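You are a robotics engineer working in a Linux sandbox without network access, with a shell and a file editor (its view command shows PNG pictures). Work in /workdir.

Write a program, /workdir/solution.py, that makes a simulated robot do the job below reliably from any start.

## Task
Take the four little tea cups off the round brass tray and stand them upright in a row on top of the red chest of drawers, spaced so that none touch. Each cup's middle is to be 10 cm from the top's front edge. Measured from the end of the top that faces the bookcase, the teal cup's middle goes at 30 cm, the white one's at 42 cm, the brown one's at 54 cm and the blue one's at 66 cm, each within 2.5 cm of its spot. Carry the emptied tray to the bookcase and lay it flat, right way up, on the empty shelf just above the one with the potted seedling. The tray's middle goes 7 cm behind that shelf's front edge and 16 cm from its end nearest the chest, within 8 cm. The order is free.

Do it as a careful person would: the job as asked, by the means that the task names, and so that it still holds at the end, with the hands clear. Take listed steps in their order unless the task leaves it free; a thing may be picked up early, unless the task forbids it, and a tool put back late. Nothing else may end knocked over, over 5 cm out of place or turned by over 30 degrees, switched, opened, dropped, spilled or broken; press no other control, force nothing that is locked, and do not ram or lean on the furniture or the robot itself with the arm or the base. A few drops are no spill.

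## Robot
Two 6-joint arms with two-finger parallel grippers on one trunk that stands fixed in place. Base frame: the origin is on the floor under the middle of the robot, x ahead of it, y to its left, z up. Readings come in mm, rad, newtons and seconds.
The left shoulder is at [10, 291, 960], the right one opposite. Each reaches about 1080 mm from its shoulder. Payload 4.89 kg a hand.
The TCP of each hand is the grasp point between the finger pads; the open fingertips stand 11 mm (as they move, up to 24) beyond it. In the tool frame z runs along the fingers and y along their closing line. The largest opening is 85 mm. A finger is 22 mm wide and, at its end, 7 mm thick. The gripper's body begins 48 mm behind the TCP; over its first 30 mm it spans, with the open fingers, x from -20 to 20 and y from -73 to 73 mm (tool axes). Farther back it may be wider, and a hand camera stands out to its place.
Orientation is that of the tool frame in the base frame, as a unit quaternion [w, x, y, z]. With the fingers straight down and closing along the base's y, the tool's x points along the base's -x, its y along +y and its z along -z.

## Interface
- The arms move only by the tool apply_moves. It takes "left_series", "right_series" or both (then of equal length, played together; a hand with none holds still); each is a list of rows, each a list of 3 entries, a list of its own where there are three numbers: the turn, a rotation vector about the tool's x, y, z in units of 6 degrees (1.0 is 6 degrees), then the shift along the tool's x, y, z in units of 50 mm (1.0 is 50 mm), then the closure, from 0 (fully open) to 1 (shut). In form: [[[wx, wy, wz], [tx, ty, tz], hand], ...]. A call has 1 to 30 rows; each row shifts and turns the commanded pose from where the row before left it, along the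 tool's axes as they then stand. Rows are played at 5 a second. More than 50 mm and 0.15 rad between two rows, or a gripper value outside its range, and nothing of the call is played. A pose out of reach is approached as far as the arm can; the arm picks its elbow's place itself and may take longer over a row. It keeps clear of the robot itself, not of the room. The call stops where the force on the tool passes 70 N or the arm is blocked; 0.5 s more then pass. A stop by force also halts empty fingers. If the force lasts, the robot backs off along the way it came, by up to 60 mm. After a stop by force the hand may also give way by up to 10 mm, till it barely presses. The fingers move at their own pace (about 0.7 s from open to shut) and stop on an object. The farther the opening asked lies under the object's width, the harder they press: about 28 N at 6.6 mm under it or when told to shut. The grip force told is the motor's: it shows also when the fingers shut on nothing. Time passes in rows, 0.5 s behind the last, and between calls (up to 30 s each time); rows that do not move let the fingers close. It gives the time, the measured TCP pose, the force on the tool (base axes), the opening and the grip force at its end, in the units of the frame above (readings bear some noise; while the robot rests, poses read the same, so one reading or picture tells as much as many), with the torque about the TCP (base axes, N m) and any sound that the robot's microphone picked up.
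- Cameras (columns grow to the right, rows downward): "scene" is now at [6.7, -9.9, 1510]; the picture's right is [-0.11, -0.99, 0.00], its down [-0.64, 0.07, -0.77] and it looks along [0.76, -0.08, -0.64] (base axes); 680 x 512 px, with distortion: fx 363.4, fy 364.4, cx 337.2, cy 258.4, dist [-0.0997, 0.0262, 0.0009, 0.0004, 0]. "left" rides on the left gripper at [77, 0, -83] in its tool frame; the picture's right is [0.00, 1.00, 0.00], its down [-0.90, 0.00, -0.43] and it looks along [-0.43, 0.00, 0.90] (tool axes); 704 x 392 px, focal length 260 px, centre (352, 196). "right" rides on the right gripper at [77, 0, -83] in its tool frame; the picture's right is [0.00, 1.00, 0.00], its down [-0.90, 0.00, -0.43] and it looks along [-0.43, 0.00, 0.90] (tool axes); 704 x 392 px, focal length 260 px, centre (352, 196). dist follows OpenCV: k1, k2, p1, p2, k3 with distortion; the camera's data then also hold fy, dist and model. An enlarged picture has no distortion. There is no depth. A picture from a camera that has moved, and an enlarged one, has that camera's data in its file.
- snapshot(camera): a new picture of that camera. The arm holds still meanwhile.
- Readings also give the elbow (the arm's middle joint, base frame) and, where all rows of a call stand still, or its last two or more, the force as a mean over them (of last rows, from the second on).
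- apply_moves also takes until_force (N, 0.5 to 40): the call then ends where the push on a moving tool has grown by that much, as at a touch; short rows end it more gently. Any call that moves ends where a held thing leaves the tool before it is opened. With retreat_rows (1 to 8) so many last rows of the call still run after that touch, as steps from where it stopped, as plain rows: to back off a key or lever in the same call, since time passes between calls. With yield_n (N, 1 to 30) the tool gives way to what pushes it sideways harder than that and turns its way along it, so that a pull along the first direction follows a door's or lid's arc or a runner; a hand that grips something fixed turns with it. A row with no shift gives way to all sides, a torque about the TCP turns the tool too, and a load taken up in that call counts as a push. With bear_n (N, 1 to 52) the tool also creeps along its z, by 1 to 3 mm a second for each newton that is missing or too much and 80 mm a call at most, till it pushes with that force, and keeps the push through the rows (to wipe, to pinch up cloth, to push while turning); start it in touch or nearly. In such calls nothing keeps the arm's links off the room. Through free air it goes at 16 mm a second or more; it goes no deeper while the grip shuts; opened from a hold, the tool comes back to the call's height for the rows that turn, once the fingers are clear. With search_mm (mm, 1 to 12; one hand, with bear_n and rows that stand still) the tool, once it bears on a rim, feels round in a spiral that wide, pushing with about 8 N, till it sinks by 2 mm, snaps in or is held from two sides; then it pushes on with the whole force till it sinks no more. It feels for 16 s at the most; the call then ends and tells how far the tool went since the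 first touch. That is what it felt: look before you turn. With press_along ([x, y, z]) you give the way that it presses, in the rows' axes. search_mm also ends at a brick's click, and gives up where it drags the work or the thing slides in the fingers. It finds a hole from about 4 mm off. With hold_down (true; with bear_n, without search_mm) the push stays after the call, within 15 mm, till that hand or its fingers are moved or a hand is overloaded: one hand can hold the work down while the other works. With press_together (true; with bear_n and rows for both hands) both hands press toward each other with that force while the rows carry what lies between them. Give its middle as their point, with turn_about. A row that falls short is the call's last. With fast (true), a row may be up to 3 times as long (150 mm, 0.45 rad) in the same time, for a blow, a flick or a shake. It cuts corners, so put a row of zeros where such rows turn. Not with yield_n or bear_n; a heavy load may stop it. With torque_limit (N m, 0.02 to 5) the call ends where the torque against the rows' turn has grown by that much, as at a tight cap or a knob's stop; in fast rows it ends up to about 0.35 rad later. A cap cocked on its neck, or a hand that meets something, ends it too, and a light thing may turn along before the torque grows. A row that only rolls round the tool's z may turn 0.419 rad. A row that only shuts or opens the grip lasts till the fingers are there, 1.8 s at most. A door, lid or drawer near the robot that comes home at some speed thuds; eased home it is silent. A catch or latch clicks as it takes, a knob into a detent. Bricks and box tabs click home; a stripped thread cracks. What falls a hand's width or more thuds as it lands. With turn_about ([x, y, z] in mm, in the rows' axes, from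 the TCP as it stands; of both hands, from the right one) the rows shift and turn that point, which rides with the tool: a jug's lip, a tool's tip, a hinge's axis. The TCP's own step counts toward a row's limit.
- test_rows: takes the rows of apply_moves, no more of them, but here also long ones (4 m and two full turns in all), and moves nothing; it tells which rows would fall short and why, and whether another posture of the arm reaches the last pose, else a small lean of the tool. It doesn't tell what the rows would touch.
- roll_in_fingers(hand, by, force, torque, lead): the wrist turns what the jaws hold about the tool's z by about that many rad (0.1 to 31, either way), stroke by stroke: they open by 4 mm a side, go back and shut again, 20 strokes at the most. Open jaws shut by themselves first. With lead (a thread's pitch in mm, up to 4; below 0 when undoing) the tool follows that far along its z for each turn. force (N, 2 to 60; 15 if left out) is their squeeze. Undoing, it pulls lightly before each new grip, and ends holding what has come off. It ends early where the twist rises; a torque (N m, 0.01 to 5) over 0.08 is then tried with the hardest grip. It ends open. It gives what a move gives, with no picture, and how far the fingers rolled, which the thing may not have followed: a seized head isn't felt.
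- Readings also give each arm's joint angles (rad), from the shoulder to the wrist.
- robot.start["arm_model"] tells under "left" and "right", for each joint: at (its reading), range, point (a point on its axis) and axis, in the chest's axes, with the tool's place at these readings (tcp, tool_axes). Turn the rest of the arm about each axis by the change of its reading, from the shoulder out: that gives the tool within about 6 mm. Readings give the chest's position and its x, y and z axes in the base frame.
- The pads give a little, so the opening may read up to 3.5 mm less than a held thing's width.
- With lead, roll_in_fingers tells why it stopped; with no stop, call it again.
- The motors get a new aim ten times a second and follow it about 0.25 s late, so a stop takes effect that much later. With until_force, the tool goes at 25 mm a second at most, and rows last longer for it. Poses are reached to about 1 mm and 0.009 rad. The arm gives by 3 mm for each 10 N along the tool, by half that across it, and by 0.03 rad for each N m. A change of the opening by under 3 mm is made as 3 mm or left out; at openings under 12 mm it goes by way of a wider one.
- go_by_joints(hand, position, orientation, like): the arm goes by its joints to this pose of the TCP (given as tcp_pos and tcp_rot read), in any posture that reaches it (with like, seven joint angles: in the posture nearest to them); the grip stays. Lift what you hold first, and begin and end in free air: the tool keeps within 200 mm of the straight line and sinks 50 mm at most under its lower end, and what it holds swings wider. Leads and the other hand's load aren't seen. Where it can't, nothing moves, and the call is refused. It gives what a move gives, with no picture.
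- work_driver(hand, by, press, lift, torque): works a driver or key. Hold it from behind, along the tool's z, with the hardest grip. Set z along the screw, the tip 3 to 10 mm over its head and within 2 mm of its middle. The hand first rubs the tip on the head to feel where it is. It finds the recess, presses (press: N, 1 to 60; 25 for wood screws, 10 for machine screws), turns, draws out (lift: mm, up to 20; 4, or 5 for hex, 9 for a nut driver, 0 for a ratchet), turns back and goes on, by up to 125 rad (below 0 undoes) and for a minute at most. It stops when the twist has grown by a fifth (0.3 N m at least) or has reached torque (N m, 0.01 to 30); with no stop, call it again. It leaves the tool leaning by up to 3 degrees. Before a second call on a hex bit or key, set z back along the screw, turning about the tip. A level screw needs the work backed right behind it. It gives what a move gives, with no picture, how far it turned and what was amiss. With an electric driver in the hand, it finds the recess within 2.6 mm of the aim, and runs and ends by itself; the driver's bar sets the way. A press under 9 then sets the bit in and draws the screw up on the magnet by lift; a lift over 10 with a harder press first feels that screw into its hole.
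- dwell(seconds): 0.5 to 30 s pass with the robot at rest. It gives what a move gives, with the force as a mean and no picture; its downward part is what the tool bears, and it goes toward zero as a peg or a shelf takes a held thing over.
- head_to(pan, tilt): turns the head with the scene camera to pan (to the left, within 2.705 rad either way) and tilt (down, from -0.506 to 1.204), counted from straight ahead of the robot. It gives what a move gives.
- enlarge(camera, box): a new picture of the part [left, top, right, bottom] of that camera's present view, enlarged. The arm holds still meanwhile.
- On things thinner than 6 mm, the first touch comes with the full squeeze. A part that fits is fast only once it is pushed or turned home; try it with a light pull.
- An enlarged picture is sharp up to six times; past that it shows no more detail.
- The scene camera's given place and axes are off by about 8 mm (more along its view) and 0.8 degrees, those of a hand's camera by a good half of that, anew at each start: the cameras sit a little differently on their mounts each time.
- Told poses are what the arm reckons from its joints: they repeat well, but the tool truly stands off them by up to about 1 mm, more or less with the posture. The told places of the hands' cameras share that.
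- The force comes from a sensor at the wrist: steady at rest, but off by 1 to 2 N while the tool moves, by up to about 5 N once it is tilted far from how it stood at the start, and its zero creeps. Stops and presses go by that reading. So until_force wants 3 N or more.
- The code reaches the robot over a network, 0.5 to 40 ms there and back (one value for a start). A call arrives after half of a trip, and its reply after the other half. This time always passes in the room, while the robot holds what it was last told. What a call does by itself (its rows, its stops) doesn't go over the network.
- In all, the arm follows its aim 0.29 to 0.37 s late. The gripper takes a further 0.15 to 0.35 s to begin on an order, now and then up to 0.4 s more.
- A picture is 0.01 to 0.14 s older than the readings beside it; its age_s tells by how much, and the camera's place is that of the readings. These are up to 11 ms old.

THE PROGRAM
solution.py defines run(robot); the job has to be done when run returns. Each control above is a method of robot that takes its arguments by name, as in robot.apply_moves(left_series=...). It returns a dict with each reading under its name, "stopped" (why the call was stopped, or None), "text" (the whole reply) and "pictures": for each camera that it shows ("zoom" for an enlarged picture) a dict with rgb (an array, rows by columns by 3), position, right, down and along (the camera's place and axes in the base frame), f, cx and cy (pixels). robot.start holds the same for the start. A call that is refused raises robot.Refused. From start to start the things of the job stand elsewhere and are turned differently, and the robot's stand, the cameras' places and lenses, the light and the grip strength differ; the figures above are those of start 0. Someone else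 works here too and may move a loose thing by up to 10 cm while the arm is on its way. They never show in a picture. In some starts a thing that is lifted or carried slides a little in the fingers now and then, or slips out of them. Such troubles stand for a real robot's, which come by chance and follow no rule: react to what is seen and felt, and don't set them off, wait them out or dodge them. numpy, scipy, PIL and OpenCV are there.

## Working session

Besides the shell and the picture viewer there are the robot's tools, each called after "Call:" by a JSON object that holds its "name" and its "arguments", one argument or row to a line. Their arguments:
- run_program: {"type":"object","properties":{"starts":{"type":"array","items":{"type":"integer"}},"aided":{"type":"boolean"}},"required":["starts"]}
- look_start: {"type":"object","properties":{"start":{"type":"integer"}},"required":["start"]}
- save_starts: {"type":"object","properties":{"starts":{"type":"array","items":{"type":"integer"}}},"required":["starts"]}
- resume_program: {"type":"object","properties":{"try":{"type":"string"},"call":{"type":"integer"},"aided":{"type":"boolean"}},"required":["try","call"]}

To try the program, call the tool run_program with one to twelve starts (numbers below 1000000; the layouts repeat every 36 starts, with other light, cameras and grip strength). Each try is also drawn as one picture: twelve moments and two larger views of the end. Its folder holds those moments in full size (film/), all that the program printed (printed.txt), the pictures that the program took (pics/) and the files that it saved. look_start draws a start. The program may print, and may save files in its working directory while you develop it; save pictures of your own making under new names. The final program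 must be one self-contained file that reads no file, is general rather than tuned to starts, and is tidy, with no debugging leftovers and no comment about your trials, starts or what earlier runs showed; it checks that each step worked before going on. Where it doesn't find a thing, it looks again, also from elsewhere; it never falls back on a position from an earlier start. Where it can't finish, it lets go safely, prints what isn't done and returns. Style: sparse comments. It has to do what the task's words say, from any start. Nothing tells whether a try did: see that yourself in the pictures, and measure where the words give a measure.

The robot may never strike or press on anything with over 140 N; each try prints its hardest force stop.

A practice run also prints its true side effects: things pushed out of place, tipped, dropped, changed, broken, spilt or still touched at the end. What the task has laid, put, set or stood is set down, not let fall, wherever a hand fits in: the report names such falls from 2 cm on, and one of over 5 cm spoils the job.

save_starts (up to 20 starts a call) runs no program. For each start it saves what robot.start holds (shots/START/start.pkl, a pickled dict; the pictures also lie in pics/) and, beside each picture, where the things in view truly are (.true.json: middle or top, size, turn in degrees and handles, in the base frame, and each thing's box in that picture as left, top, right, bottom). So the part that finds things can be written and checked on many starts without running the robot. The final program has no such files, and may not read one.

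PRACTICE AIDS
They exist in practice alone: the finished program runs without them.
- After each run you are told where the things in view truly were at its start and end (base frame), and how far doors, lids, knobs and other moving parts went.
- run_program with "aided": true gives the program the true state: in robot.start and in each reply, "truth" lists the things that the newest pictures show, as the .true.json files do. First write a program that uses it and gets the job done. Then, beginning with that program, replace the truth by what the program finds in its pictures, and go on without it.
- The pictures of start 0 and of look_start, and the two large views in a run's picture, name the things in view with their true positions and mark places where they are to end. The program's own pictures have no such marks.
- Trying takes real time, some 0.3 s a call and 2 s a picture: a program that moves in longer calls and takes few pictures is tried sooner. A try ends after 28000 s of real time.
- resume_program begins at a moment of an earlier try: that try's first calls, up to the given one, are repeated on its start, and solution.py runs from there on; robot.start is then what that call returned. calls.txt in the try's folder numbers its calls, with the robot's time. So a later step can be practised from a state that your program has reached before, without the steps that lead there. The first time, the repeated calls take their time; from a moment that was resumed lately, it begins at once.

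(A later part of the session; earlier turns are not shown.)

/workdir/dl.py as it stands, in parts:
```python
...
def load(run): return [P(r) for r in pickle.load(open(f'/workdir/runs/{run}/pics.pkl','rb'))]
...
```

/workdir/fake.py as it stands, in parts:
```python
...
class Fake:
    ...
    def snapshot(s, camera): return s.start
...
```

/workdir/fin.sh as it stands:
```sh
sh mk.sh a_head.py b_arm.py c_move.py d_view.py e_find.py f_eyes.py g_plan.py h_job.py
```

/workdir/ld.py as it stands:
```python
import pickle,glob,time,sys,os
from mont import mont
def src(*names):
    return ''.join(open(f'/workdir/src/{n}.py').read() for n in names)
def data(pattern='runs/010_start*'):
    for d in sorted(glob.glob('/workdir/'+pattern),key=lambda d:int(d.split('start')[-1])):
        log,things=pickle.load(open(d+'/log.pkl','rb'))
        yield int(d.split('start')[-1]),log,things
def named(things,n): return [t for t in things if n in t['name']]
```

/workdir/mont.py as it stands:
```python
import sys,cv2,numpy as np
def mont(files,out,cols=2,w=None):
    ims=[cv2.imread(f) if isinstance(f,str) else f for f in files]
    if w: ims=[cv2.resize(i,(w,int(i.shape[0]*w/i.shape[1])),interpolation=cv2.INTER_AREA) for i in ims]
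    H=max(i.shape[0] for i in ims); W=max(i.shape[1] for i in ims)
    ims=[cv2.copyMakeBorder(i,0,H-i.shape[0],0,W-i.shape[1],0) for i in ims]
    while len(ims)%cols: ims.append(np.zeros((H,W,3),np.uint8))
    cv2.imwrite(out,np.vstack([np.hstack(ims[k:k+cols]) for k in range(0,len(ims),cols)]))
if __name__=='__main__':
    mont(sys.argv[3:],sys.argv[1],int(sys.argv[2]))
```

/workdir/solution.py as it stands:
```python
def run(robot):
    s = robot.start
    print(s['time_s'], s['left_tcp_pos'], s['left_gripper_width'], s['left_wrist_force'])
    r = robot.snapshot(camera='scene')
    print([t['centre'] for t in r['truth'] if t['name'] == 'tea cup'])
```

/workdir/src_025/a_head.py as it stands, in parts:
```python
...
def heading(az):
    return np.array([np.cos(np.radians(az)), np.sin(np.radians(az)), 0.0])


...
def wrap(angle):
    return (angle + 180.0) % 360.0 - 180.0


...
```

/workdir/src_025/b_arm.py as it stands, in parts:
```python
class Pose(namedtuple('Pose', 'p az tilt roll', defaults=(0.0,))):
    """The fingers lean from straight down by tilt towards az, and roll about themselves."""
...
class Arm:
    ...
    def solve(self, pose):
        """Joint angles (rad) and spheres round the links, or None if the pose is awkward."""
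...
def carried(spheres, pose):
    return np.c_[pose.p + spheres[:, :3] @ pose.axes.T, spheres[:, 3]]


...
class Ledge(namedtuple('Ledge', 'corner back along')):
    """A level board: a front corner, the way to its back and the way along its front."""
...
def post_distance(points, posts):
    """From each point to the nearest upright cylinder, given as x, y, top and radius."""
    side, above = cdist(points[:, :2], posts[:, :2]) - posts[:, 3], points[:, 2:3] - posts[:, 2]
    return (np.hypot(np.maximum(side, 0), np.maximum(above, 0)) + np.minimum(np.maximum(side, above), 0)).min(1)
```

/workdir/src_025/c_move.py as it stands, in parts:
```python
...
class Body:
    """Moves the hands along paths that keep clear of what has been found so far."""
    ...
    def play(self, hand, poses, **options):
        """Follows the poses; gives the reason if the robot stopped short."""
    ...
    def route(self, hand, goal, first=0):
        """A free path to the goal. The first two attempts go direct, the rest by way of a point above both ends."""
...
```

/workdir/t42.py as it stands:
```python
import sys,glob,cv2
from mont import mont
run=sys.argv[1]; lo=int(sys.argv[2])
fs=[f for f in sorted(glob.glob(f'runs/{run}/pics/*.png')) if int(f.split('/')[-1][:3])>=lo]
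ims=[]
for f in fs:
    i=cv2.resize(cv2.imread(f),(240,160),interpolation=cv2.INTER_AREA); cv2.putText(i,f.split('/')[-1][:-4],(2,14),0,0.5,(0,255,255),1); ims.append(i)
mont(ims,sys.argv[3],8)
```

```bash
cd /workdir && python3 - <<'E'
import pickle
st=pickle.load(open('shots/15/start.pkl','rb'))
from ld import src
s=src('a_head','b_arm','c_move')
s+=f'''
MODEL={st['arm_model']!r}
def run(robot):
    np.set_printoptions(precision=0, suppress=True)
    robot.start['arm_model']=MODEL
    b=Body(robot)
    b.chest=Ledge(np.array([637.,-191,950]),heading(0),heading(90)); b.depth=350
    b.shelf=Ledge(np.array([717.,-260,1140]),heading(0),-heading(90)); b.headroom=240
    b.posts=np.array([[735,470,993,31],[655,-100,998,31],[737,230,993,31],[738,109,993,31.]])
    b.aim['left']=Pose(b.aim['left'].p,-180,-15)
    path=b.route('left',Pose(np.array([330.,440,900]),0.,0.))
    print(len(path))
    for i in range(0,len(path),2):
        b.play('left',path[i:i+2])
        r=robot.snapshot(camera='scene')
        sp=np.vstack([b.arms['left'].solve(b.aim['left'])[1],carried(FINGER_SPHERES,b.aim['left'])])
        print(i,b.aim['left'].p,round(b.aim['left'].az),'gap to white',round((post_distance(sp,b.posts[2:3])-sp[:,3]).min()),[t['centre'] for t in r['truth'] if t['name']=='tea cup' and 130<t['centre'][1]<330])
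'''
open('solution.py','w').write(s)
E
```

```text
(no output)
```

Call:
{"name": "resume_program", "arguments": {
  "try": "025_start159",
  "call": 129,
  "aided": true
}}

```text
start 159: the program ran to its end; ended at 214 s after 28 calls; force stops 0; side effects: none; picture: runs/028_start159/film.png
truly, at the start (base frame, mm): tea cup middle [646.0, -26.0, 976.0], turned 90.0 degrees; apothecary chest top top [817.0, 300.0, 950.0], turned -90.0 degrees; tea cup middle [655.0, -100.0, 976.0], turned 90.0 degrees; tea cup middle [730.0, -5.0, 976.0], turned 90.0 degrees; tea cup middle [740.0, -90.0, 976.0], turned 90.0 degrees; offering tray middle [707.0, -70.0, 959.0], turned 90.0 degrees; bookcase fourth shelf top [842.0, -640.0, 1140.0], turned -90.0 degrees
truly, at the end (base frame, mm): tea cup middle [735.0, 470.0, 971.0], turned 89.0 degrees; apothecary chest top top [817.0, 300.0, 950.0], turned -90.0 degrees; tea cup middle [655.0, -100.0, 976.0], turned 90.0 degrees; tea cup middle [681.0, 169.0, 971.0], turned 83.0 degrees; tea cup middle [738.0, 109.0, 971.0], turned 90.0 degrees; offering tray middle [707.0, -70.0, 959.0], turned 90.0 degrees; bookcase fourth shelf top [842.0, -640.0, 1140.0], turned -90.0 degrees; apothecary chest polish drawer middle [767.0, 418.0, 847.0], slid to 0.0 (shut 0.0, open 230.0)
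truly, parts that move: apothecary chest gifts drawer slides from 0 (shut) to 230 (open) mm: 0 at the start, 0 to 0 on the way, 0 at the end; apothecary chest odds drawer slides from 0 (shut) to 230 (open) mm: 0 at the start, 0 to 0 on the way, 0 at the end; apothecary chest tickets drawer slides from 0 (shut) to 230 (open) mm: 0 at the start, 0 to 0 on the way, 0 at the end; apothecary chest keys drawer slides from 0 (shut) to 230 (open) mm: 0 at the start, 0 to 0 on the way, 0 at the end; apothecary chest polish drawer slides from 0 (shut) to 230 (open) mm: 0 at the start, 0 to 0 on the way, 0 at the end; apothecary chest holders drawer slides from 0 (shut) to 230 (open) mm: 0 at the start, 0 to 0 on the way, 0 at the end; apothecary chest incense drawer slides from 0 (shut) to 230 (open) mm: 0 at the start, 0 to 0 on the way, 0 at the end
28
0 [ 709.  133. 1061.] -167 gap to white 58 [[737.0, 230.0, 971.0]]
2 [ 680.  157. 1048.] -154 gap to white 57 [[736.0, 228.0, 971.0]]
4 [ 650.  180. 1036.] -141 gap to white 62 [[681.0, 169.0, 971.0]]
6 [ 621.  204. 1024.] -129 gap to white 56 [[681.0, 169.0, 971.0]]
8 [ 592.  228. 1011.] -116 gap to white 64 [[681.0, 169.0, 971.0]]
10 [563. 251. 999.] -103 gap to white 88 [[681.0, 169.0, 971.0]]
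12 [534. 275. 987.] -90 gap to white 116 [[681.0, 169.0, 971.0]]
14 [505. 298. 974.] -77 gap to white 148 [[681.0, 169.0, 971.0]]
16 [476. 322. 962.] -64 gap to white 188 [[681.0, 169.0, 971.0]]
18 [447. 346. 949.] -51 gap to white 231 [[681.0, 169.0, 971.0]]
20 [417. 369. 937.] -39 gap to white 270 [[681.0, 169.0, 971.0]]
22 [388. 393. 925.] -26 gap to white 306 [[681.0, 169.0, 971.0]]
24 [359. 416. 912.] -13 gap to white 343 [[681.0, 169.0, 971.0]]
26 [330. 440. 900.] 0 gap to white 379 [[681.0, 169.0, 971.0]]
```

```bash
cd /workdir && sh fin.sh && cmp solution.py sol_025.py && echo same
```

```text
same
```

Call:
{"name": "run_program", "arguments": {
  "starts": [204,205,206,207,208,209,210,211,212,213,214,215]
}}

```text
start 204: the program ran to its end; ended at 318 s after 198 calls; force stops 0; side effects: none; picture: runs/029_start204/film.png
truly, at the start (base frame, mm): tea cup middle [596.0, -76.0, 976.0], turned 90.0 degrees; apothecary chest top top [767.0, 250.0, 950.0], turned -90.0 degrees; tea cup middle [605.0, -150.0, 976.0], turned 90.0 degrees; tea cup middle [680.0, -55.0, 976.0], turned 90.0 degrees; tea cup middle [690.0, -140.0, 976.0], turned 90.0 degrees; offering tray middle [657.0, -120.0, 959.0], turned 90.0 degrees; bookcase fourth shelf top [792.0, -690.0, 1140.0], turned -90.0 degrees
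truly, at the end (base frame, mm): tea cup middle [683.0, 419.0, 971.0], turned 89.0 degrees; apothecary chest top top [767.0, 250.0, 950.0], turned -90.0 degrees; tea cup middle [684.0, 299.0, 971.0], turned 80.0 degrees; tea cup middle [683.0, 179.0, 971.0], turned 90.0 degrees; tea cup middle [683.0, 60.0, 971.0], turned 90.0 degrees; offering tray middle [727.0, -472.0, 1149.0], turned 79.0 degrees; bookcase fourth shelf top [792.0, -690.0, 1140.0], turned -90.0 degrees; apothecary chest polish drawer middle [717.0, 368.0, 847.0], slid to 0.0 (shut 0.0, open 230.0); apothecary chest letters drawer middle [717.0, 604.0, 847.0], slid to 0.0 (shut 0.0, open 230.0); book middle [764.0, -415.0, 910.0], turned 0.0 degrees; apothecary chest holders drawer middle [717.0, 368.0, 708.0], slid to 0.0 (shut 0.0, open 230.0); book middle [766.0, -495.0, 904.0], turned 0.0 degrees; book middle [768.0, -373.0, 920.0], turned 0.0 degrees
truly, parts that move: apothecary chest polish drawer slides from 0 (shut) to 230 (open) mm: 0 at the start, 0 to 0 on the way, 0 at the end; apothecary chest letters drawer slides from 0 (shut) to 230 (open) mm: 0 at the start, 0 to 0 on the way, 0 at the end; apothecary chest holders drawer slides from 0 (shut) to 230 (open) mm: 0 at the start, 0 to 0 on the way, 0 at the end; apothecary chest odds drawer slides from 0 (shut) to 230 (open) mm: 0 at the start, 0 to 0 on the way, 0 at the end; apothecary chest gifts drawer slides from 0 (shut) to 230 (open) mm: 0 at the start, 0 to 0 on the way, 0 at the end; apothecary chest keys drawer slides from 0 (shut) to 230 (open) mm: 0 at the start, 0 to 0 on the way, 0 at the end; apothecary chest tickets drawer slides from 0 (shut) to 230 (open) mm: 0 at the start, 0 to 0 on the way, 0 at the end; apothecary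 chest resins drawer slides from 0 (shut) to 230 (open) mm: 0 at the start, 0 to 0 on the way, 0 at the end
Done.

start 205: the program ran to its end; ended at 314 s after 199 calls; force stops 0; side effects: none; picture: runs/029_start205/film.png
truly, at the start (base frame, mm): tea cup middle [725.0, -80.0, 976.0], turned -10.0 degrees; apothecary chest top top [767.0, 250.0, 950.0], turned -90.0 degrees; tea cup middle [651.0, -76.0, 976.0], turned -10.0 degrees; tea cup middle [732.0, -166.0, 976.0], turned -10.0 degrees; tea cup middle [647.0, -162.0, 976.0], turned -10.0 degrees; offering tray middle [672.0, -133.0, 959.0], turned -10.0 degrees; bookcase fourth shelf top [792.0, -690.0, 1140.0], turned -90.0 degrees
truly, at the end (base frame, mm): tea cup middle [689.0, 417.0, 971.0], turned -18.0 degrees; apothecary chest top top [767.0, 250.0, 950.0], turned -90.0 degrees; tea cup middle [689.0, 300.0, 971.0], turned -10.0 degrees; tea cup middle [688.0, 179.0, 971.0], turned -10.0 degrees; tea cup middle [690.0, 59.0, 971.0], turned -10.0 degrees; offering tray middle [728.0, -470.0, 1149.0], turned -20.0 degrees; bookcase fourth shelf top [792.0, -690.0, 1140.0], turned -90.0 degrees; apothecary chest polish drawer middle [717.0, 368.0, 847.0], slid to 0.0 (shut 0.0, open 230.0); apothecary chest letters drawer middle [716.0, 604.0, 847.0], slid to 0.0 (shut 0.0, open 230.0); book middle [765.0, -414.0, 910.0], turned 0.0 degrees; apothecary chest holders drawer middle [717.0, 368.0, 708.0], slid to 0.0 (shut 0.0, open 230.0); book middle [766.0, -495.0, 904.0], turned 0.0 degrees; book middle [769.0, -372.0, 920.0], turned 0.0 degrees
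truly, parts that move: apothecary chest polish drawer slides from 0 (shut) to 230 (open) mm: 0 at the start, 0 to 0 on the way, 0 at the end; apothecary chest letters drawer slides from 0 (shut) to 230 (open) mm: 0 at the start, 0 to 0 on the way, 0 at the end; apothecary chest holders drawer slides from 0 (shut) to 230 (open) mm: 0 at the start, 0 to 0 on the way, 0 at the end; apothecary chest odds drawer slides from 0 (shut) to 230 (open) mm: 0 at the start, 0 to 0 on the way, 0 at the end; apothecary chest gifts drawer slides from 0 (shut) to 230 (open) mm: 0 at the start, 0 to 0 on the way, 0 at the end; apothecary chest keys drawer slides from 0 (shut) to 230 (open) mm: 0 at the start, 0 to 0 on the way, 0 at the end; apothecary chest tickets drawer slides from 0 (shut) to 230 (open) mm: 0 at the start, 0 to 0 on the way, 0 at the end; apothecary chest resins drawer slides from 0 (shut) to 230 (open) mm: 0 at the start, 0 to 0 on the way, 0 at the end
Done.

start 206: the program ran to its end; ended at 315 s after 199 calls; force stops 0; side effects: none; picture: runs/029_start206/film.png
truly, at the start (base frame, mm): tea cup middle [646.0, -76.0, 976.0], turned 90.0 degrees; apothecary chest top top [817.0, 250.0, 950.0], turned -90.0 degrees; tea cup middle [655.0, -150.0, 976.0], turned 90.0 degrees; tea cup middle [730.0, -55.0, 976.0], turned 90.0 degrees; tea cup middle [740.0, -140.0, 976.0], turned 90.0 degrees; offering tray middle [707.0, -120.0, 959.0], turned 90.0 degrees; bookcase fourth shelf top [842.0, -690.0, 1140.0], turned -90.0 degrees
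truly, at the end (base frame, mm): tea cup middle [739.0, 418.0, 971.0], turned 80.0 degrees; apothecary chest top top [817.0, 250.0, 950.0], turned -90.0 degrees; tea cup middle [739.0, 297.0, 971.0], turned 91.0 degrees; tea cup middle [739.0, 178.0, 971.0], turned 83.0 degrees; tea cup middle [738.0, 55.0, 971.0], turned 87.0 degrees; offering tray middle [777.0, -475.0, 1149.0], turned 75.0 degrees; bookcase fourth shelf top [842.0, -690.0, 1140.0], turned -90.0 degrees; apothecary chest polish drawer middle [767.0, 368.0, 847.0], slid to 0.0 (shut 0.0, open 230.0)
truly, parts that move: apothecary chest polish drawer slides from 0 (shut) to 230 (open) mm: 0 at the start, 0 to 0 on the way, 0 at the end; apothecary chest odds drawer slides from 0 (shut) to 230 (open) mm: 0 at the start, 0 to 0 on the way, 0 at the end; apothecary chest gifts drawer slides from 0 (shut) to 230 (open) mm: 0 at the start, 0 to 0 on the way, 0 at the end; apothecary chest keys drawer slides from 0 (shut) to 230 (open) mm: 0 at the start, 0 to 0 on the way, 0 at the end; apothecary chest tickets drawer slides from 0 (shut) to 230 (open) mm: 0 at the start, 0 to 0 on the way, 0 at the end; apothecary chest letters drawer slides from 0 (shut) to 230 (open) mm: 0 at the start, 0 to 0 on the way, 0 at the end; apothecary chest resins drawer slides from 0 (shut) to 230 (open) mm: 0 at the start, 0 to 0 on the way, 0 at the end; apothecary chest incense drawer slides from 0 (shut) to 230 (open) mm: 0 at the start, 0 to 0 on the way, 0 at the end
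Done.

start 207: the program ran to its end; ended at 307 s after 197 calls; force stops 0; side effects: none; picture: runs/029_start207/film.png
truly, at the start (base frame, mm): tea cup middle [735.0, -103.0, 976.0], turned -94.0 degrees; apothecary chest top top [767.0, 300.0, 950.0], turned -90.0 degrees; tea cup middle [731.0, -29.0, 976.0], turned -93.0 degrees; tea cup middle [651.0, -120.0, 976.0], turned -93.0 degrees; tea cup middle [646.0, -34.0, 976.0], turned -93.0 degrees; offering tray middle [677.0, -56.0, 959.0], turned -93.0 degrees; bookcase fourth shelf top [792.0, -640.0, 1140.0], turned -90.0 degrees
truly, at the end (base frame, mm): tea cup middle [687.0, 470.0, 971.0], turned -83.0 degrees; apothecary chest top top [767.0, 300.0, 950.0], turned -90.0 degrees; tea cup middle [686.0, 348.0, 971.0], turned -93.0 degrees; tea cup middle [686.0, 228.0, 971.0], turned -93.0 degrees; tea cup middle [686.0, 109.0, 971.0], turned -94.0 degrees; offering tray middle [722.0, -422.0, 1149.0], turned -104.0 degrees; bookcase fourth shelf top [792.0, -640.0, 1140.0], turned -90.0 degrees; apothecary chest polish drawer middle [717.0, 418.0, 847.0], slid to 0.0 (shut 0.0, open 230.0); apothecary chest holders drawer middle [717.0, 418.0, 708.0], slid to 0.0 (shut 0.0, open 230.0); book middle [766.0, -445.0, 904.0], turned 0.0 degrees; book middle [764.0, -365.0, 910.0], turned 0.0 degrees; apothecary chest letters drawer middle [717.0, 654.0, 847.0], slid to 0.0 (shut 0.0, open 230.0); book middle [768.0, -528.0, 896.0], turned 0.0 degrees
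truly, parts that move: apothecary chest polish drawer slides from 0 (shut) to 230 (open) mm: 0 at the start, 0 to 0 on the way, 0 at the end; apothecary chest holders drawer slides from 0 (shut) to 230 (open) mm: 0 at the start, 0 to 0 on the way, 0 at the end; apothecary chest letters drawer slides from 0 (shut) to 230 (open) mm: 0 at the start, 0 to 0 on the way, 0 at the end; apothecary chest odds drawer slides from 0 (shut) to 230 (open) mm: 0 at the start, 0 to 0 on the way, 0 at the end; apothecary chest gifts drawer slides from 0 (shut) to 230 (open) mm: 0 at the start, 0 to 0 on the way, 0 at the end; apothecary chest keys drawer slides from 0 (shut) to 230 (open) mm: 0 at the start, 0 to 0 on the way, 0 at the end; apothecary chest tickets drawer slides from 0 (shut) to 230 (open) mm: 0 at the start, 0 to 0 on the way, 0 at the end; apothecary chest resins drawer slides from 0 (shut) to 230 (open) mm: 0 at the start, 0 to 0 on the way, 0 at the end
Done.

start 208: the program ran to its end; ended at 319 s after 199 calls; force stops 0; side effects: none; picture: runs/029_start208/film.png
truly, at the start (base frame, mm): tea cup middle [687.0, -140.0, 976.0], turned -174.0 degrees; apothecary chest top top [817.0, 300.0, 950.0], turned -90.0 degrees; tea cup middle [760.0, -123.0, 976.0], turned -174.0 degrees; tea cup middle [657.0, -59.0, 976.0], turned -174.0 degrees; tea cup middle [740.0, -40.0, 976.0], turned -174.0 degrees; offering tray middle [724.0, -75.0, 959.0], turned -174.0 degrees; bookcase fourth shelf top [842.0, -640.0, 1140.0], turned -90.0 degrees
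truly, at the end (base frame, mm): tea cup middle [737.0, 470.0, 971.0], turned -176.0 degrees; apothecary chest top top [817.0, 300.0, 950.0], turned -90.0 degrees; tea cup middle [738.0, 349.0, 971.0], turned -174.0 degrees; tea cup middle [737.0, 230.0, 971.0], turned -174.0 degrees; tea cup middle [738.0, 109.0, 971.0], turned -174.0 degrees; offering tray middle [773.0, -416.0, 1149.0], turned 174.0 degrees; bookcase fourth shelf top [842.0, -640.0, 1140.0], turned -90.0 degrees; apothecary chest polish drawer middle [767.0, 418.0, 847.0], slid to 0.0 (shut 0.0, open 230.0)
truly, parts that move: apothecary chest polish drawer slides from 0 (shut) to 230 (open) mm: 0 at the start, 0 to 0 on the way, 0 at the end; apothecary chest odds drawer slides from 0 (shut) to 230 (open) mm: 0 at the start, 0 to 0 on the way, 0 at the end; apothecary chest gifts drawer slides from 0 (shut) to 230 (open) mm: 0 at the start, 0 to 0 on the way, 0 at the end; apothecary chest keys drawer slides from 0 (shut) to 230 (open) mm: 0 at the start, 0 to 0 on the way, 0 at the end; apothecary chest tickets drawer slides from 0 (shut) to 230 (open) mm: 0 at the start, 0 to 0 on the way, 0 at the end; apothecary chest letters drawer slides from 0 (shut) to 230 (open) mm: 0 at the start, 0 to 0 on the way, 0 at the end; apothecary chest resins drawer slides from 0 (shut) to 230 (open) mm: 0 at the start, 0 to 0 on the way, 0 at the end; apothecary chest incense drawer slides from 0 (shut) to 230 (open) mm: 0 at the start, 0 to 0 on the way, 0 at the end
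Done.

start 209: the program ran to its end; ended at 321 s after 200 calls; force stops 0; side effects: none; picture: runs/029_start209/film.png
truly, at the start (base frame, mm): tea cup middle [670.0, -116.0, 976.0], turned 74.0 degrees; apothecary chest top top [817.0, 200.0, 950.0], turned -90.0 degrees; tea cup middle [659.0, -189.0, 976.0], turned 74.0 degrees; tea cup middle [757.0, -118.0, 976.0], turned 74.0 degrees; tea cup middle [743.0, -203.0, 976.0], turned 74.0 degrees; offering tray middle [717.0, -175.0, 959.0], turned 74.0 degrees; bookcase fourth shelf top [842.0, -740.0, 1140.0], turned -90.0 degrees
truly, at the end (base frame, mm): tea cup middle [737.0, 372.0, 971.0], turned 82.0 degrees; apothecary chest top top [817.0, 200.0, 950.0], turned -90.0 degrees; tea cup middle [736.0, 251.0, 971.0], turned 44.0 degrees; tea cup middle [733.0, 132.0, 971.0], turned 74.0 degrees; tea cup middle [734.0, 11.0, 971.0], turned 84.0 degrees; offering tray middle [781.0, -520.0, 1149.0], turned 60.0 degrees; bookcase fourth shelf top [842.0, -740.0, 1140.0], turned -90.0 degrees
truly, parts that move: apothecary chest odds drawer slides from 0 (shut) to 230 (open) mm: 0 at the start, 0 to 0 on the way, 0 at the end; apothecary chest gifts drawer slides from 0 (shut) to 230 (open) mm: 0 at the start, 0 to 0 on the way, 0 at the end; apothecary chest keys drawer slides from 0 (shut) to 230 (open) mm: 0 at the start, 0 to 0 on the way, 0 at the end; apothecary chest tickets drawer slides from 0 (shut) to 230 (open) mm: 0 at the start, 0 to 0 on the way, 0 at the end; apothecary chest polish drawer slides from 0 (shut) to 230 (open) mm: 0 at the start, 0 to 0 on the way, 0 at the end; apothecary chest letters drawer slides from 0 (shut) to 230 (open) mm: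 0 at the start, 0 to 0 on the way, 0 at the end; apothecary chest resins drawer slides from 0 (shut) to 230 (open) mm: 0 at the start, 0 to 0 on the way, 0 at the end
Done.

start 210: the program ran to its end; ended at 318 s after 198 calls; force stops 0; side effects: none; picture: runs/029_start210/film.png
truly, at the start (base frame, mm): tea cup middle [611.0, -80.0, 976.0], turned 150.0 degrees; apothecary chest top top [767.0, 350.0, 950.0], turned -90.0 degrees; tea cup middle [680.0, -109.0, 976.0], turned 151.0 degrees; tea cup middle [634.0, 3.0, 976.0], turned 151.0 degrees; tea cup middle [713.0, -30.0, 976.0], turned 151.0 degrees; offering tray middle [680.0, -49.0, 959.0], turned 151.0 degrees; bookcase fourth shelf top [792.0, -590.0, 1140.0], turned -90.0 degrees
truly, at the end (base frame, mm): tea cup middle [688.0, 519.0, 971.0], turned 166.0 degrees; apothecary chest top top [767.0, 350.0, 950.0], turned -90.0 degrees; tea cup middle [687.0, 399.0, 971.0], turned 150.0 degrees; tea cup middle [688.0, 279.0, 971.0], turned 150.0 degrees; tea cup middle [688.0, 159.0, 971.0], turned 150.0 degrees; offering tray middle [724.0, -375.0, 1149.0], turned 137.0 degrees; bookcase fourth shelf top [792.0, -590.0, 1140.0], turned -90.0 degrees; apothecary chest polish drawer middle [717.0, 468.0, 847.0], slid to 0.0 (shut 0.0, open 230.0); apothecary chest holders drawer middle [717.0, 468.0, 708.0], slid to 0.0 (shut 0.0, open 230.0); book middle [766.0, -395.0, 904.0], turned 0.0 degrees; book middle [768.0, -478.0, 896.0], turned 0.0 degrees; book middle [763.0, -517.0, 923.0], turned 0.0 degrees; apothecary chest gifts drawer middle [717.0, 232.0, 847.0], slid to 0.0 (shut 0.0, open 230.0)
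truly, parts that move: apothecary chest polish drawer slides from 0 (shut) to 230 (open) mm: 0 at the start, 0 to 0 on the way, 0 at the end; apothecary chest holders drawer slides from 0 (shut) to 230 (open) mm: 0 at the start, 0 to 0 on the way, 0 at the end; apothecary chest gifts drawer slides from 0 (shut) to 230 (open) mm: 0 at the start, 0 to 0 on the way, 0 at the end; apothecary chest odds drawer slides from 0 (shut) to 230 (open) mm: 0 at the start, 0 to 0 on the way, 0 at the end; apothecary chest keys drawer slides from 0 (shut) to 230 (open) mm: 0 at the start, 0 to 0 on the way, 0 at the end; apothecary chest tickets drawer slides from 0 (shut) to 230 (open) mm: 0 at the start, 0 to 0 on the way, 0 at the end; apothecary chest letters drawer slides from 0 (shut) to 230 (open) mm: 0 at the start, 0 to 0 on the way, 0 at the end; apothecary chest cones drawer slides from 0 (shut) to 230 (open) mm: 0 at the start, 0 to 0 on the way, 0 at the end
Done.

start 211: the program ran to its end; ended at 309 s after 202 calls; force stops 0; side effects: none; picture: runs/029_start211/film.png
truly, at the start (base frame, mm): tea cup middle [713.0, -33.0, 976.0], turned 3.0 degrees; apothecary chest top top [767.0, 300.0, 950.0], turned -90.0 degrees; tea cup middle [639.0, -45.0, 976.0], turned 3.0 degrees; tea cup middle [738.0, -115.0, 976.0], turned 3.0 degrees; tea cup middle [654.0, -130.0, 976.0], turned 3.0 degrees; offering tray middle [672.0, -96.0, 959.0], turned 3.0 degrees; bookcase fourth shelf top [792.0, -640.0, 1140.0], turned -90.0 degrees
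truly, at the end (base frame, mm): tea cup middle [687.0, 470.0, 971.0], turned 2.0 degrees; apothecary chest top top [767.0, 300.0, 950.0], turned -90.0 degrees; tea cup middle [687.0, 350.0, 971.0], turned 3.0 degrees; tea cup middle [686.0, 231.0, 971.0], turned 13.0 degrees; tea cup middle [687.0, 110.0, 971.0], turned 3.0 degrees; offering tray middle [723.0, -420.0, 1149.0], turned -7.0 degrees; bookcase fourth shelf top [792.0, -640.0, 1140.0], turned -90.0 degrees; apothecary chest polish drawer middle [717.0, 418.0, 847.0], slid to 0.0 (shut 0.0, open 230.0); apothecary chest holders drawer middle [717.0, 418.0, 708.0], slid to 0.0 (shut 0.0, open 230.0); book middle [766.0, -445.0, 904.0], turned 0.0 degrees; book middle [764.0, -365.0, 910.0], turned 0.0 degrees; apothecary chest letters drawer middle [717.0, 654.0, 847.0], slid to 0.0 (shut 0.0, open 230.0); book middle [768.0, -528.0, 896.0], turned 0.0 degrees
truly, parts that move: apothecary chest polish drawer slides from 0 (shut) to 230 (open) mm: 0 at the start, 0 to 0 on the way, 0 at the end; apothecary chest holders drawer slides from 0 (shut) to 230 (open) mm: 0 at the start, 0 to 0 on the way, 0 at the end; apothecary chest letters drawer slides from 0 (shut) to 230 (open) mm: 0 at the start, 0 to 0 on the way, 0 at the end; apothecary chest odds drawer slides from 0 (shut) to 230 (open) mm: 0 at the start, 0 to 0 on the way, 0 at the end; apothecary chest gifts drawer slides from 0 (shut) to 230 (open) mm: 0 at the start, 0 to 0 on the way, 0 at the end; apothecary chest keys drawer slides from 0 (shut) to 230 (open) mm: 0 at the start, 0 to 0 on the way, 0 at the end; apothecary chest tickets drawer slides from 0 (shut) to 230 (open) mm: 0 at the start, 0 to 0 on the way, 0 at the end; apothecary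 chest resins drawer slides from 0 (shut) to 230 (open) mm: 0 at the start, 0 to 0 on the way, 0 at the end
Done.

start 212: the program ran to its end; ended at 326 s after 200 calls; force stops 0; side effects: none; picture: runs/029_start212/film.png
truly, at the start (base frame, mm): tea cup middle [667.0, -254.0, 976.0], turned 169.0 degrees; apothecary chest top top [817.0, 200.0, 950.0], turned -90.0 degrees; tea cup middle [741.0, -259.0, 976.0], turned 170.0 degrees; tea cup middle [661.0, -168.0, 976.0], turned 170.0 degrees; tea cup middle [747.0, -173.0, 976.0], turned 170.0 degrees; offering tray middle [721.0, -202.0, 959.0], turned 170.0 degrees
truly, at the end (base frame, mm): tea cup middle [738.0, 371.0, 971.0], turned 170.0 degrees; apothecary chest top top [817.0, 200.0, 950.0], turned -90.0 degrees; tea cup middle [738.0, 249.0, 971.0], turned 149.0 degrees; tea cup middle [740.0, 132.0, 971.0], turned 170.0 degrees; tea cup middle [738.0, 11.0, 971.0], turned 170.0 degrees; offering tray middle [773.0, -522.0, 1149.0], turned 158.0 degrees; bookcase fourth shelf top [842.0, -740.0, 1140.0], turned -90.0 degrees
truly, parts that move: apothecary chest odds drawer slides from 0 (shut) to 230 (open) mm: 0 at the start, 0 to 0 on the way, 0 at the end; apothecary chest gifts drawer slides from 0 (shut) to 230 (open) mm: 0 at the start, 0 to 0 on the way, 0 at the end; apothecary chest keys drawer slides from 0 (shut) to 230 (open) mm: 0 at the start, 0 to 0 on the way, 0 at the end; apothecary chest tickets drawer slides from 0 (shut) to 230 (open) mm: 0 at the start, 0 to 0 on the way, 0 at the end; apothecary chest polish drawer slides from 0 (shut) to 230 (open) mm: 0 at the start, 0 to 0 on the way, 0 at the end; apothecary chest letters drawer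 slides from 0 (shut) to 230 (open) mm: 0 at the start, 0 to 0 on the way, 0 at the end; apothecary chest resins drawer slides from 0 (shut) to 230 (open) mm: 0 at the start, 0 to 0 on the way, 0 at the end; apothecary chest incense drawer slides from 0 (shut) to 230 (open) mm: 0 at the start, 0 to 0 on the way, 0 at the end
Done.

start 213: the program ran to its end; ended at 317 s after 198 calls; force stops 0; side effects: none; picture: runs/029_start213/film.png
truly, at the start (base frame, mm): tea cup middle [708.0, -195.0, 976.0], turned 159.0 degrees; apothecary chest top top [867.0, 250.0, 950.0], turned -90.0 degrees; tea cup middle [780.0, -213.0, 976.0], turned 159.0 degrees; tea cup middle [718.0, -109.0, 976.0], turned 159.0 degrees; tea cup middle [801.0, -130.0, 976.0], turned 159.0 degrees; offering tray middle [771.0, -154.0, 959.0], turned 159.0 degrees
truly, at the end (base frame, mm): tea cup middle [789.0, 421.0, 971.0], turned 149.0 degrees; apothecary chest top top [867.0, 250.0, 950.0], turned -90.0 degrees; tea cup middle [789.0, 300.0, 971.0], turned 139.0 degrees; tea cup middle [788.0, 182.0, 971.0], turned 159.0 degrees; tea cup middle [790.0, 60.0, 971.0], turned 178.0 degrees; offering tray middle [825.0, -470.0, 1149.0], turned 148.0 degrees; bookcase fourth shelf top [892.0, -690.0, 1140.0], turned -90.0 degrees
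truly, parts that move: apothecary chest odds drawer slides from 0 (shut) to 230 (open) mm: 0 at the start, 0 to 0 on the way, 0 at the end; apothecary chest gifts drawer slides from 0 (shut) to 230 (open) mm: 0 at the start, 0 to 0 on the way, 0 at the end; apothecary chest keys drawer slides from 0 (shut) to 230 (open) mm: 0 at the start, 0 to 0 on the way, 0 at the end; apothecary chest tickets drawer slides from 0 (shut) to 230 (open) mm: 0 at the start, 0 to 0 on the way, 0 at the end; apothecary chest polish drawer slides from 0 (shut) to 230 (open) mm: 0 at the start, 0 to 0 on the way, 0 at the end; apothecary chest letters drawer slides from 0 (shut) to 230 (open) mm: 0 at the start, 0 to 0 on the way, 0 at the end; apothecary chest resins drawer slides from 0 (shut) to 230 (open) mm: 0 at the start, 0 to 0 on the way, 0 at the end; apothecary chest incense drawer slides from 0 (shut) to 230 (open) mm: 0 at the start, 0 to 0 on the way, 0 at the end
Done.

start 214: the program ran to its end; ended at 355 s after 229 calls; force stops 0; side effects: none; picture: runs/029_start214/film.png
truly, at the start (base frame, mm): tea cup middle [654.0, -236.0, 976.0], turned 117.0 degrees; apothecary chest top top [817.0, 150.0, 950.0], turned -90.0 degrees; tea cup middle [695.0, -297.0, 976.0], turned 117.0 degrees; tea cup middle [718.0, -179.0, 976.0], turned 117.0 degrees; tea cup middle [766.0, -249.0, 976.0], turned 117.0 degrees; offering tray middle [728.0, -247.0, 959.0], turned 117.0 degrees
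truly, at the end (base frame, mm): tea cup middle [738.0, 319.0, 971.0], turned 111.0 degrees; apothecary chest top top [817.0, 150.0, 950.0], turned -90.0 degrees; tea cup middle [739.0, 200.0, 971.0], turned 147.0 degrees; tea cup middle [738.0, 80.0, 971.0], turned 117.0 degrees; tea cup middle [739.0, -41.0, 971.0], turned 147.0 degrees; offering tray middle [773.0, -567.0, 1149.0], turned 105.0 degrees; bookcase fourth shelf top [842.0, -790.0, 1140.0], turned -90.0 degrees; apothecary chest letters drawer middle [767.0, 504.0, 847.0], slid to 0.0 (shut 0.0, open 230.0)
truly, parts that move: apothecary chest letters drawer slides from 0 (shut) to 230 (open) mm: 0 at the start, 0 to 0 on the way, 0 at the end; apothecary chest odds drawer slides from 0 (shut) to 230 (open) mm: 0 at the start, 0 to 0 on the way, 0 at the end; apothecary chest gifts drawer slides from 0 (shut) to 230 (open) mm: 0 at the start, 0 to 0 on the way, 0 at the end; apothecary chest keys drawer slides from 0 (shut) to 230 (open) mm: 0 at the start, 0 to 0 on the way, 0 at the end; apothecary chest tickets drawer slides from 0 (shut) to 230 (open) mm: 0 at the start, 0 to 0 on the way, 0 at the end; apothecary chest polish drawer slides from 0 (shut) to 230 (open) mm: 0 at the start, 0 to 0 on the way, 0 at the end; apothecary chest resins drawer slides from 0 (shut) to 230 (open) mm: 0 at the start, 0 to 0 on the way, 0 at the end
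Done.

start 215: the program ran to its end; ended at 353 s after 222 calls; force stops 0; side effects: none; picture: runs/029_start215/film.png
truly, at the start (base frame, mm): tea cup middle [666.0, -227.0, 976.0], turned 156.0 degrees; apothecary chest top top [817.0, 200.0, 950.0], turned -90.0 degrees; tea cup middle [737.0, -249.0, 976.0], turned 156.0 degrees; tea cup middle [681.0, -142.0, 976.0], turned 156.0 degrees; tea cup middle [763.0, -167.0, 976.0], turned 156.0 degrees; offering tray middle [731.0, -189.0, 959.0], turned 156.0 degrees; bookcase fourth shelf top [842.0, -740.0, 1140.0], turned -90.0 degrees
truly, at the end (base frame, mm): tea cup middle [739.0, 368.0, 971.0], turned 141.0 degrees; apothecary chest top top [817.0, 200.0, 950.0], turned -90.0 degrees; tea cup middle [738.0, 248.0, 971.0], turned 150.0 degrees; tea cup middle [737.0, 130.0, 971.0], turned 155.0 degrees; tea cup middle [738.0, 9.0, 971.0], turned -168.0 degrees; offering tray middle [778.0, -523.0, 1149.0], turned 145.0 degrees; bookcase fourth shelf top [842.0, -740.0, 1140.0], turned -90.0 degrees
truly, parts that move: apothecary chest odds drawer slides from 0 (shut) to 230 (open) mm: 0 at the start, 0 to 0 on the way, 0 at the end; apothecary chest gifts drawer slides from 0 (shut) to 230 (open) mm: 0 at the start, 0 to 0 on the way, 0 at the end; apothecary chest keys drawer slides from 0 (shut) to 230 (open) mm: 0 at the start, 0 to 0 on the way, 0 at the end; apothecary chest tickets drawer slides from 0 (shut) to 230 (open) mm: 0 at the start, 0 to 0 on the way, 0 at the end; apothecary chest polish drawer slides from 0 (shut) to 230 (open) mm: 0 at the start, 0 to 0 on the way, 0 at the end; apothecary chest letters drawer slides from 0 (shut) to 230 (open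) mm: 0 at the start, 0 to 0 on the way, 0 at the end; apothecary chest resins drawer slides from 0 (shut) to 230 (open) mm: 0 at the start, 0 to 0 on the way, 0 at the end; apothecary chest incense drawer slides from 0 (shut) to 230 (open) mm: 0 at the start, 0 to 0 on the way, 0 at the end
Trying again, as the load slid out of the fingers.
Done.
```

```bash
cd /workdir && python3 t42.py 029_start214 72 pics/m.png; python3 t42.py 029_start215 72 pics/m2.png
```

```text
(no output)
```

View /workdir/pics/m.png

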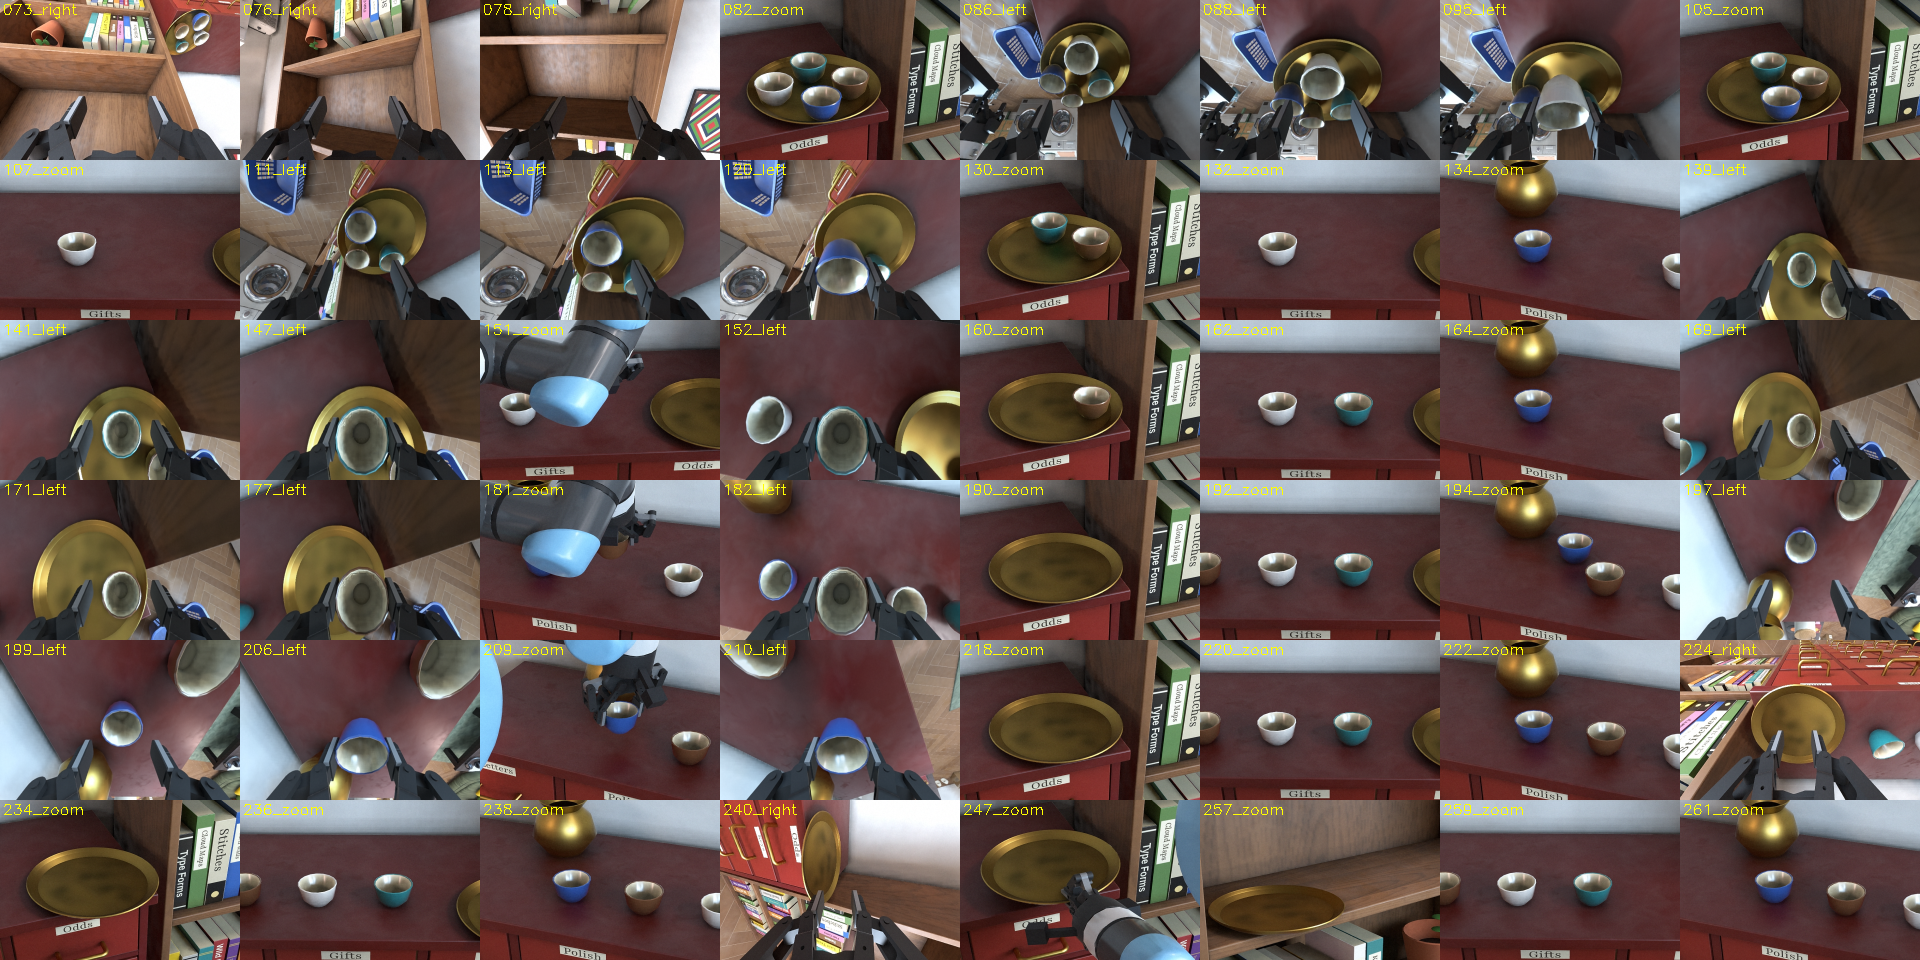

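View /workdir/pics/m2.png

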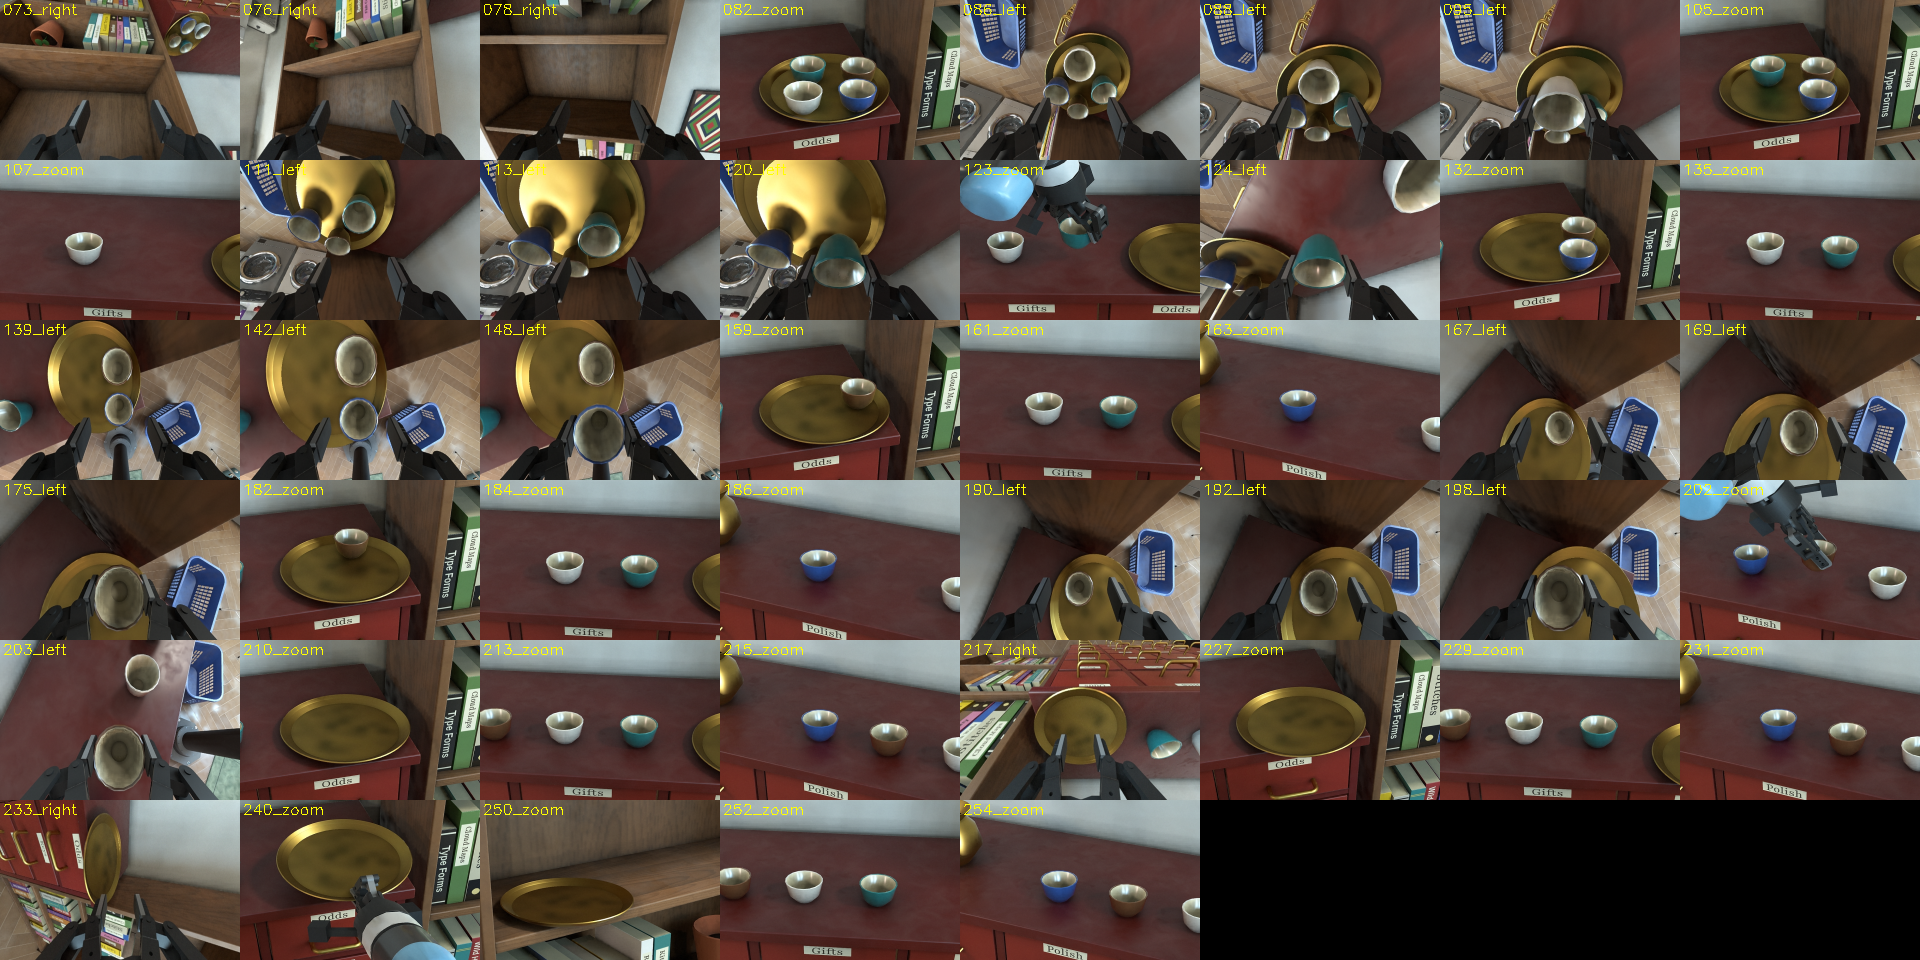

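```bash
cd /workdir && sed -n '144,164p' runs/029_start214/calls.txt | tr '\n' ';'
```

```text
144 227.7 s apply_moves;145 227.8 s snapshot;146 228.6 s apply_moves;147 230.4 s apply_moves;148 231.8 s apply_moves;149 233.4 s apply_moves;150 235.0 s apply_moves;151 235.1 s snapshot;152 240.7 s apply_moves;153 241.8 s head_to;154 241.8 s enlarge;155 241.9 s snapshot;156 244.5 s apply_moves;157 246.6 s apply_moves;158 247.8 s apply_moves;159 249.3 s apply_moves;160 256.0 s apply_moves;161 257.4 s head_to;162 257.4 s enlarge;163 258.8 s head_to;164 258.8 s enlarge;
```

```bash
cd /workdir && python3 - <<'E'
import pickle
st=pickle.load(open('shots/34/start.pkl','rb'))
from ld import src
s=src('a_head','b_arm','c_move')
s+=f'''
MODEL={st['arm_model']!r}
def run(robot):
    np.set_printoptions(precision=0, suppress=True)
    robot.start['arm_model']=MODEL
    b=Body(robot)
    b.chest=Ledge(np.array([639.,-340,950]),heading(0),heading(90)); b.depth=350
    b.shelf=Ledge(np.array([717.,-410,1140]),heading(0),-heading(90)); b.headroom=240
    b.posts=np.array([[738,319,993,31],[738,80,993,31],[738,-41,993,31.]])
    a=b.aim['left']; print(a)
    if abs(a.roll)>90: b.aim['left']=Pose(a.p,wrap(a.az+180),-a.tilt)
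    r=robot.snapshot(camera='scene'); print([t['centre'] for t in r['truth'] if t['name']=='tea cup'])
    path=b.route('left',Pose(np.array([330.,440,900]),0.,0.))
    print(len(path))
    for i in range(0,len(path),2):
        b.play('left',path[i:i+2])
        r=robot.snapshot(camera='scene')
        sp=np.vstack([b.arms['left'].solve(b.aim['left'])[1],carried(FINGER_SPHERES,b.aim['left'])])
        print(i,b.aim['left'].p,round(b.aim['left'].az),'gap to blue',round((post_distance(sp,b.posts[:1])-sp[:,3]).min()),[t['centre'] for t in r['truth'] if t['name']=='tea cup' and 230<t['centre'][1]])
'''
open('solution.py','w').write(s)
E
```

```text
(no output)
```

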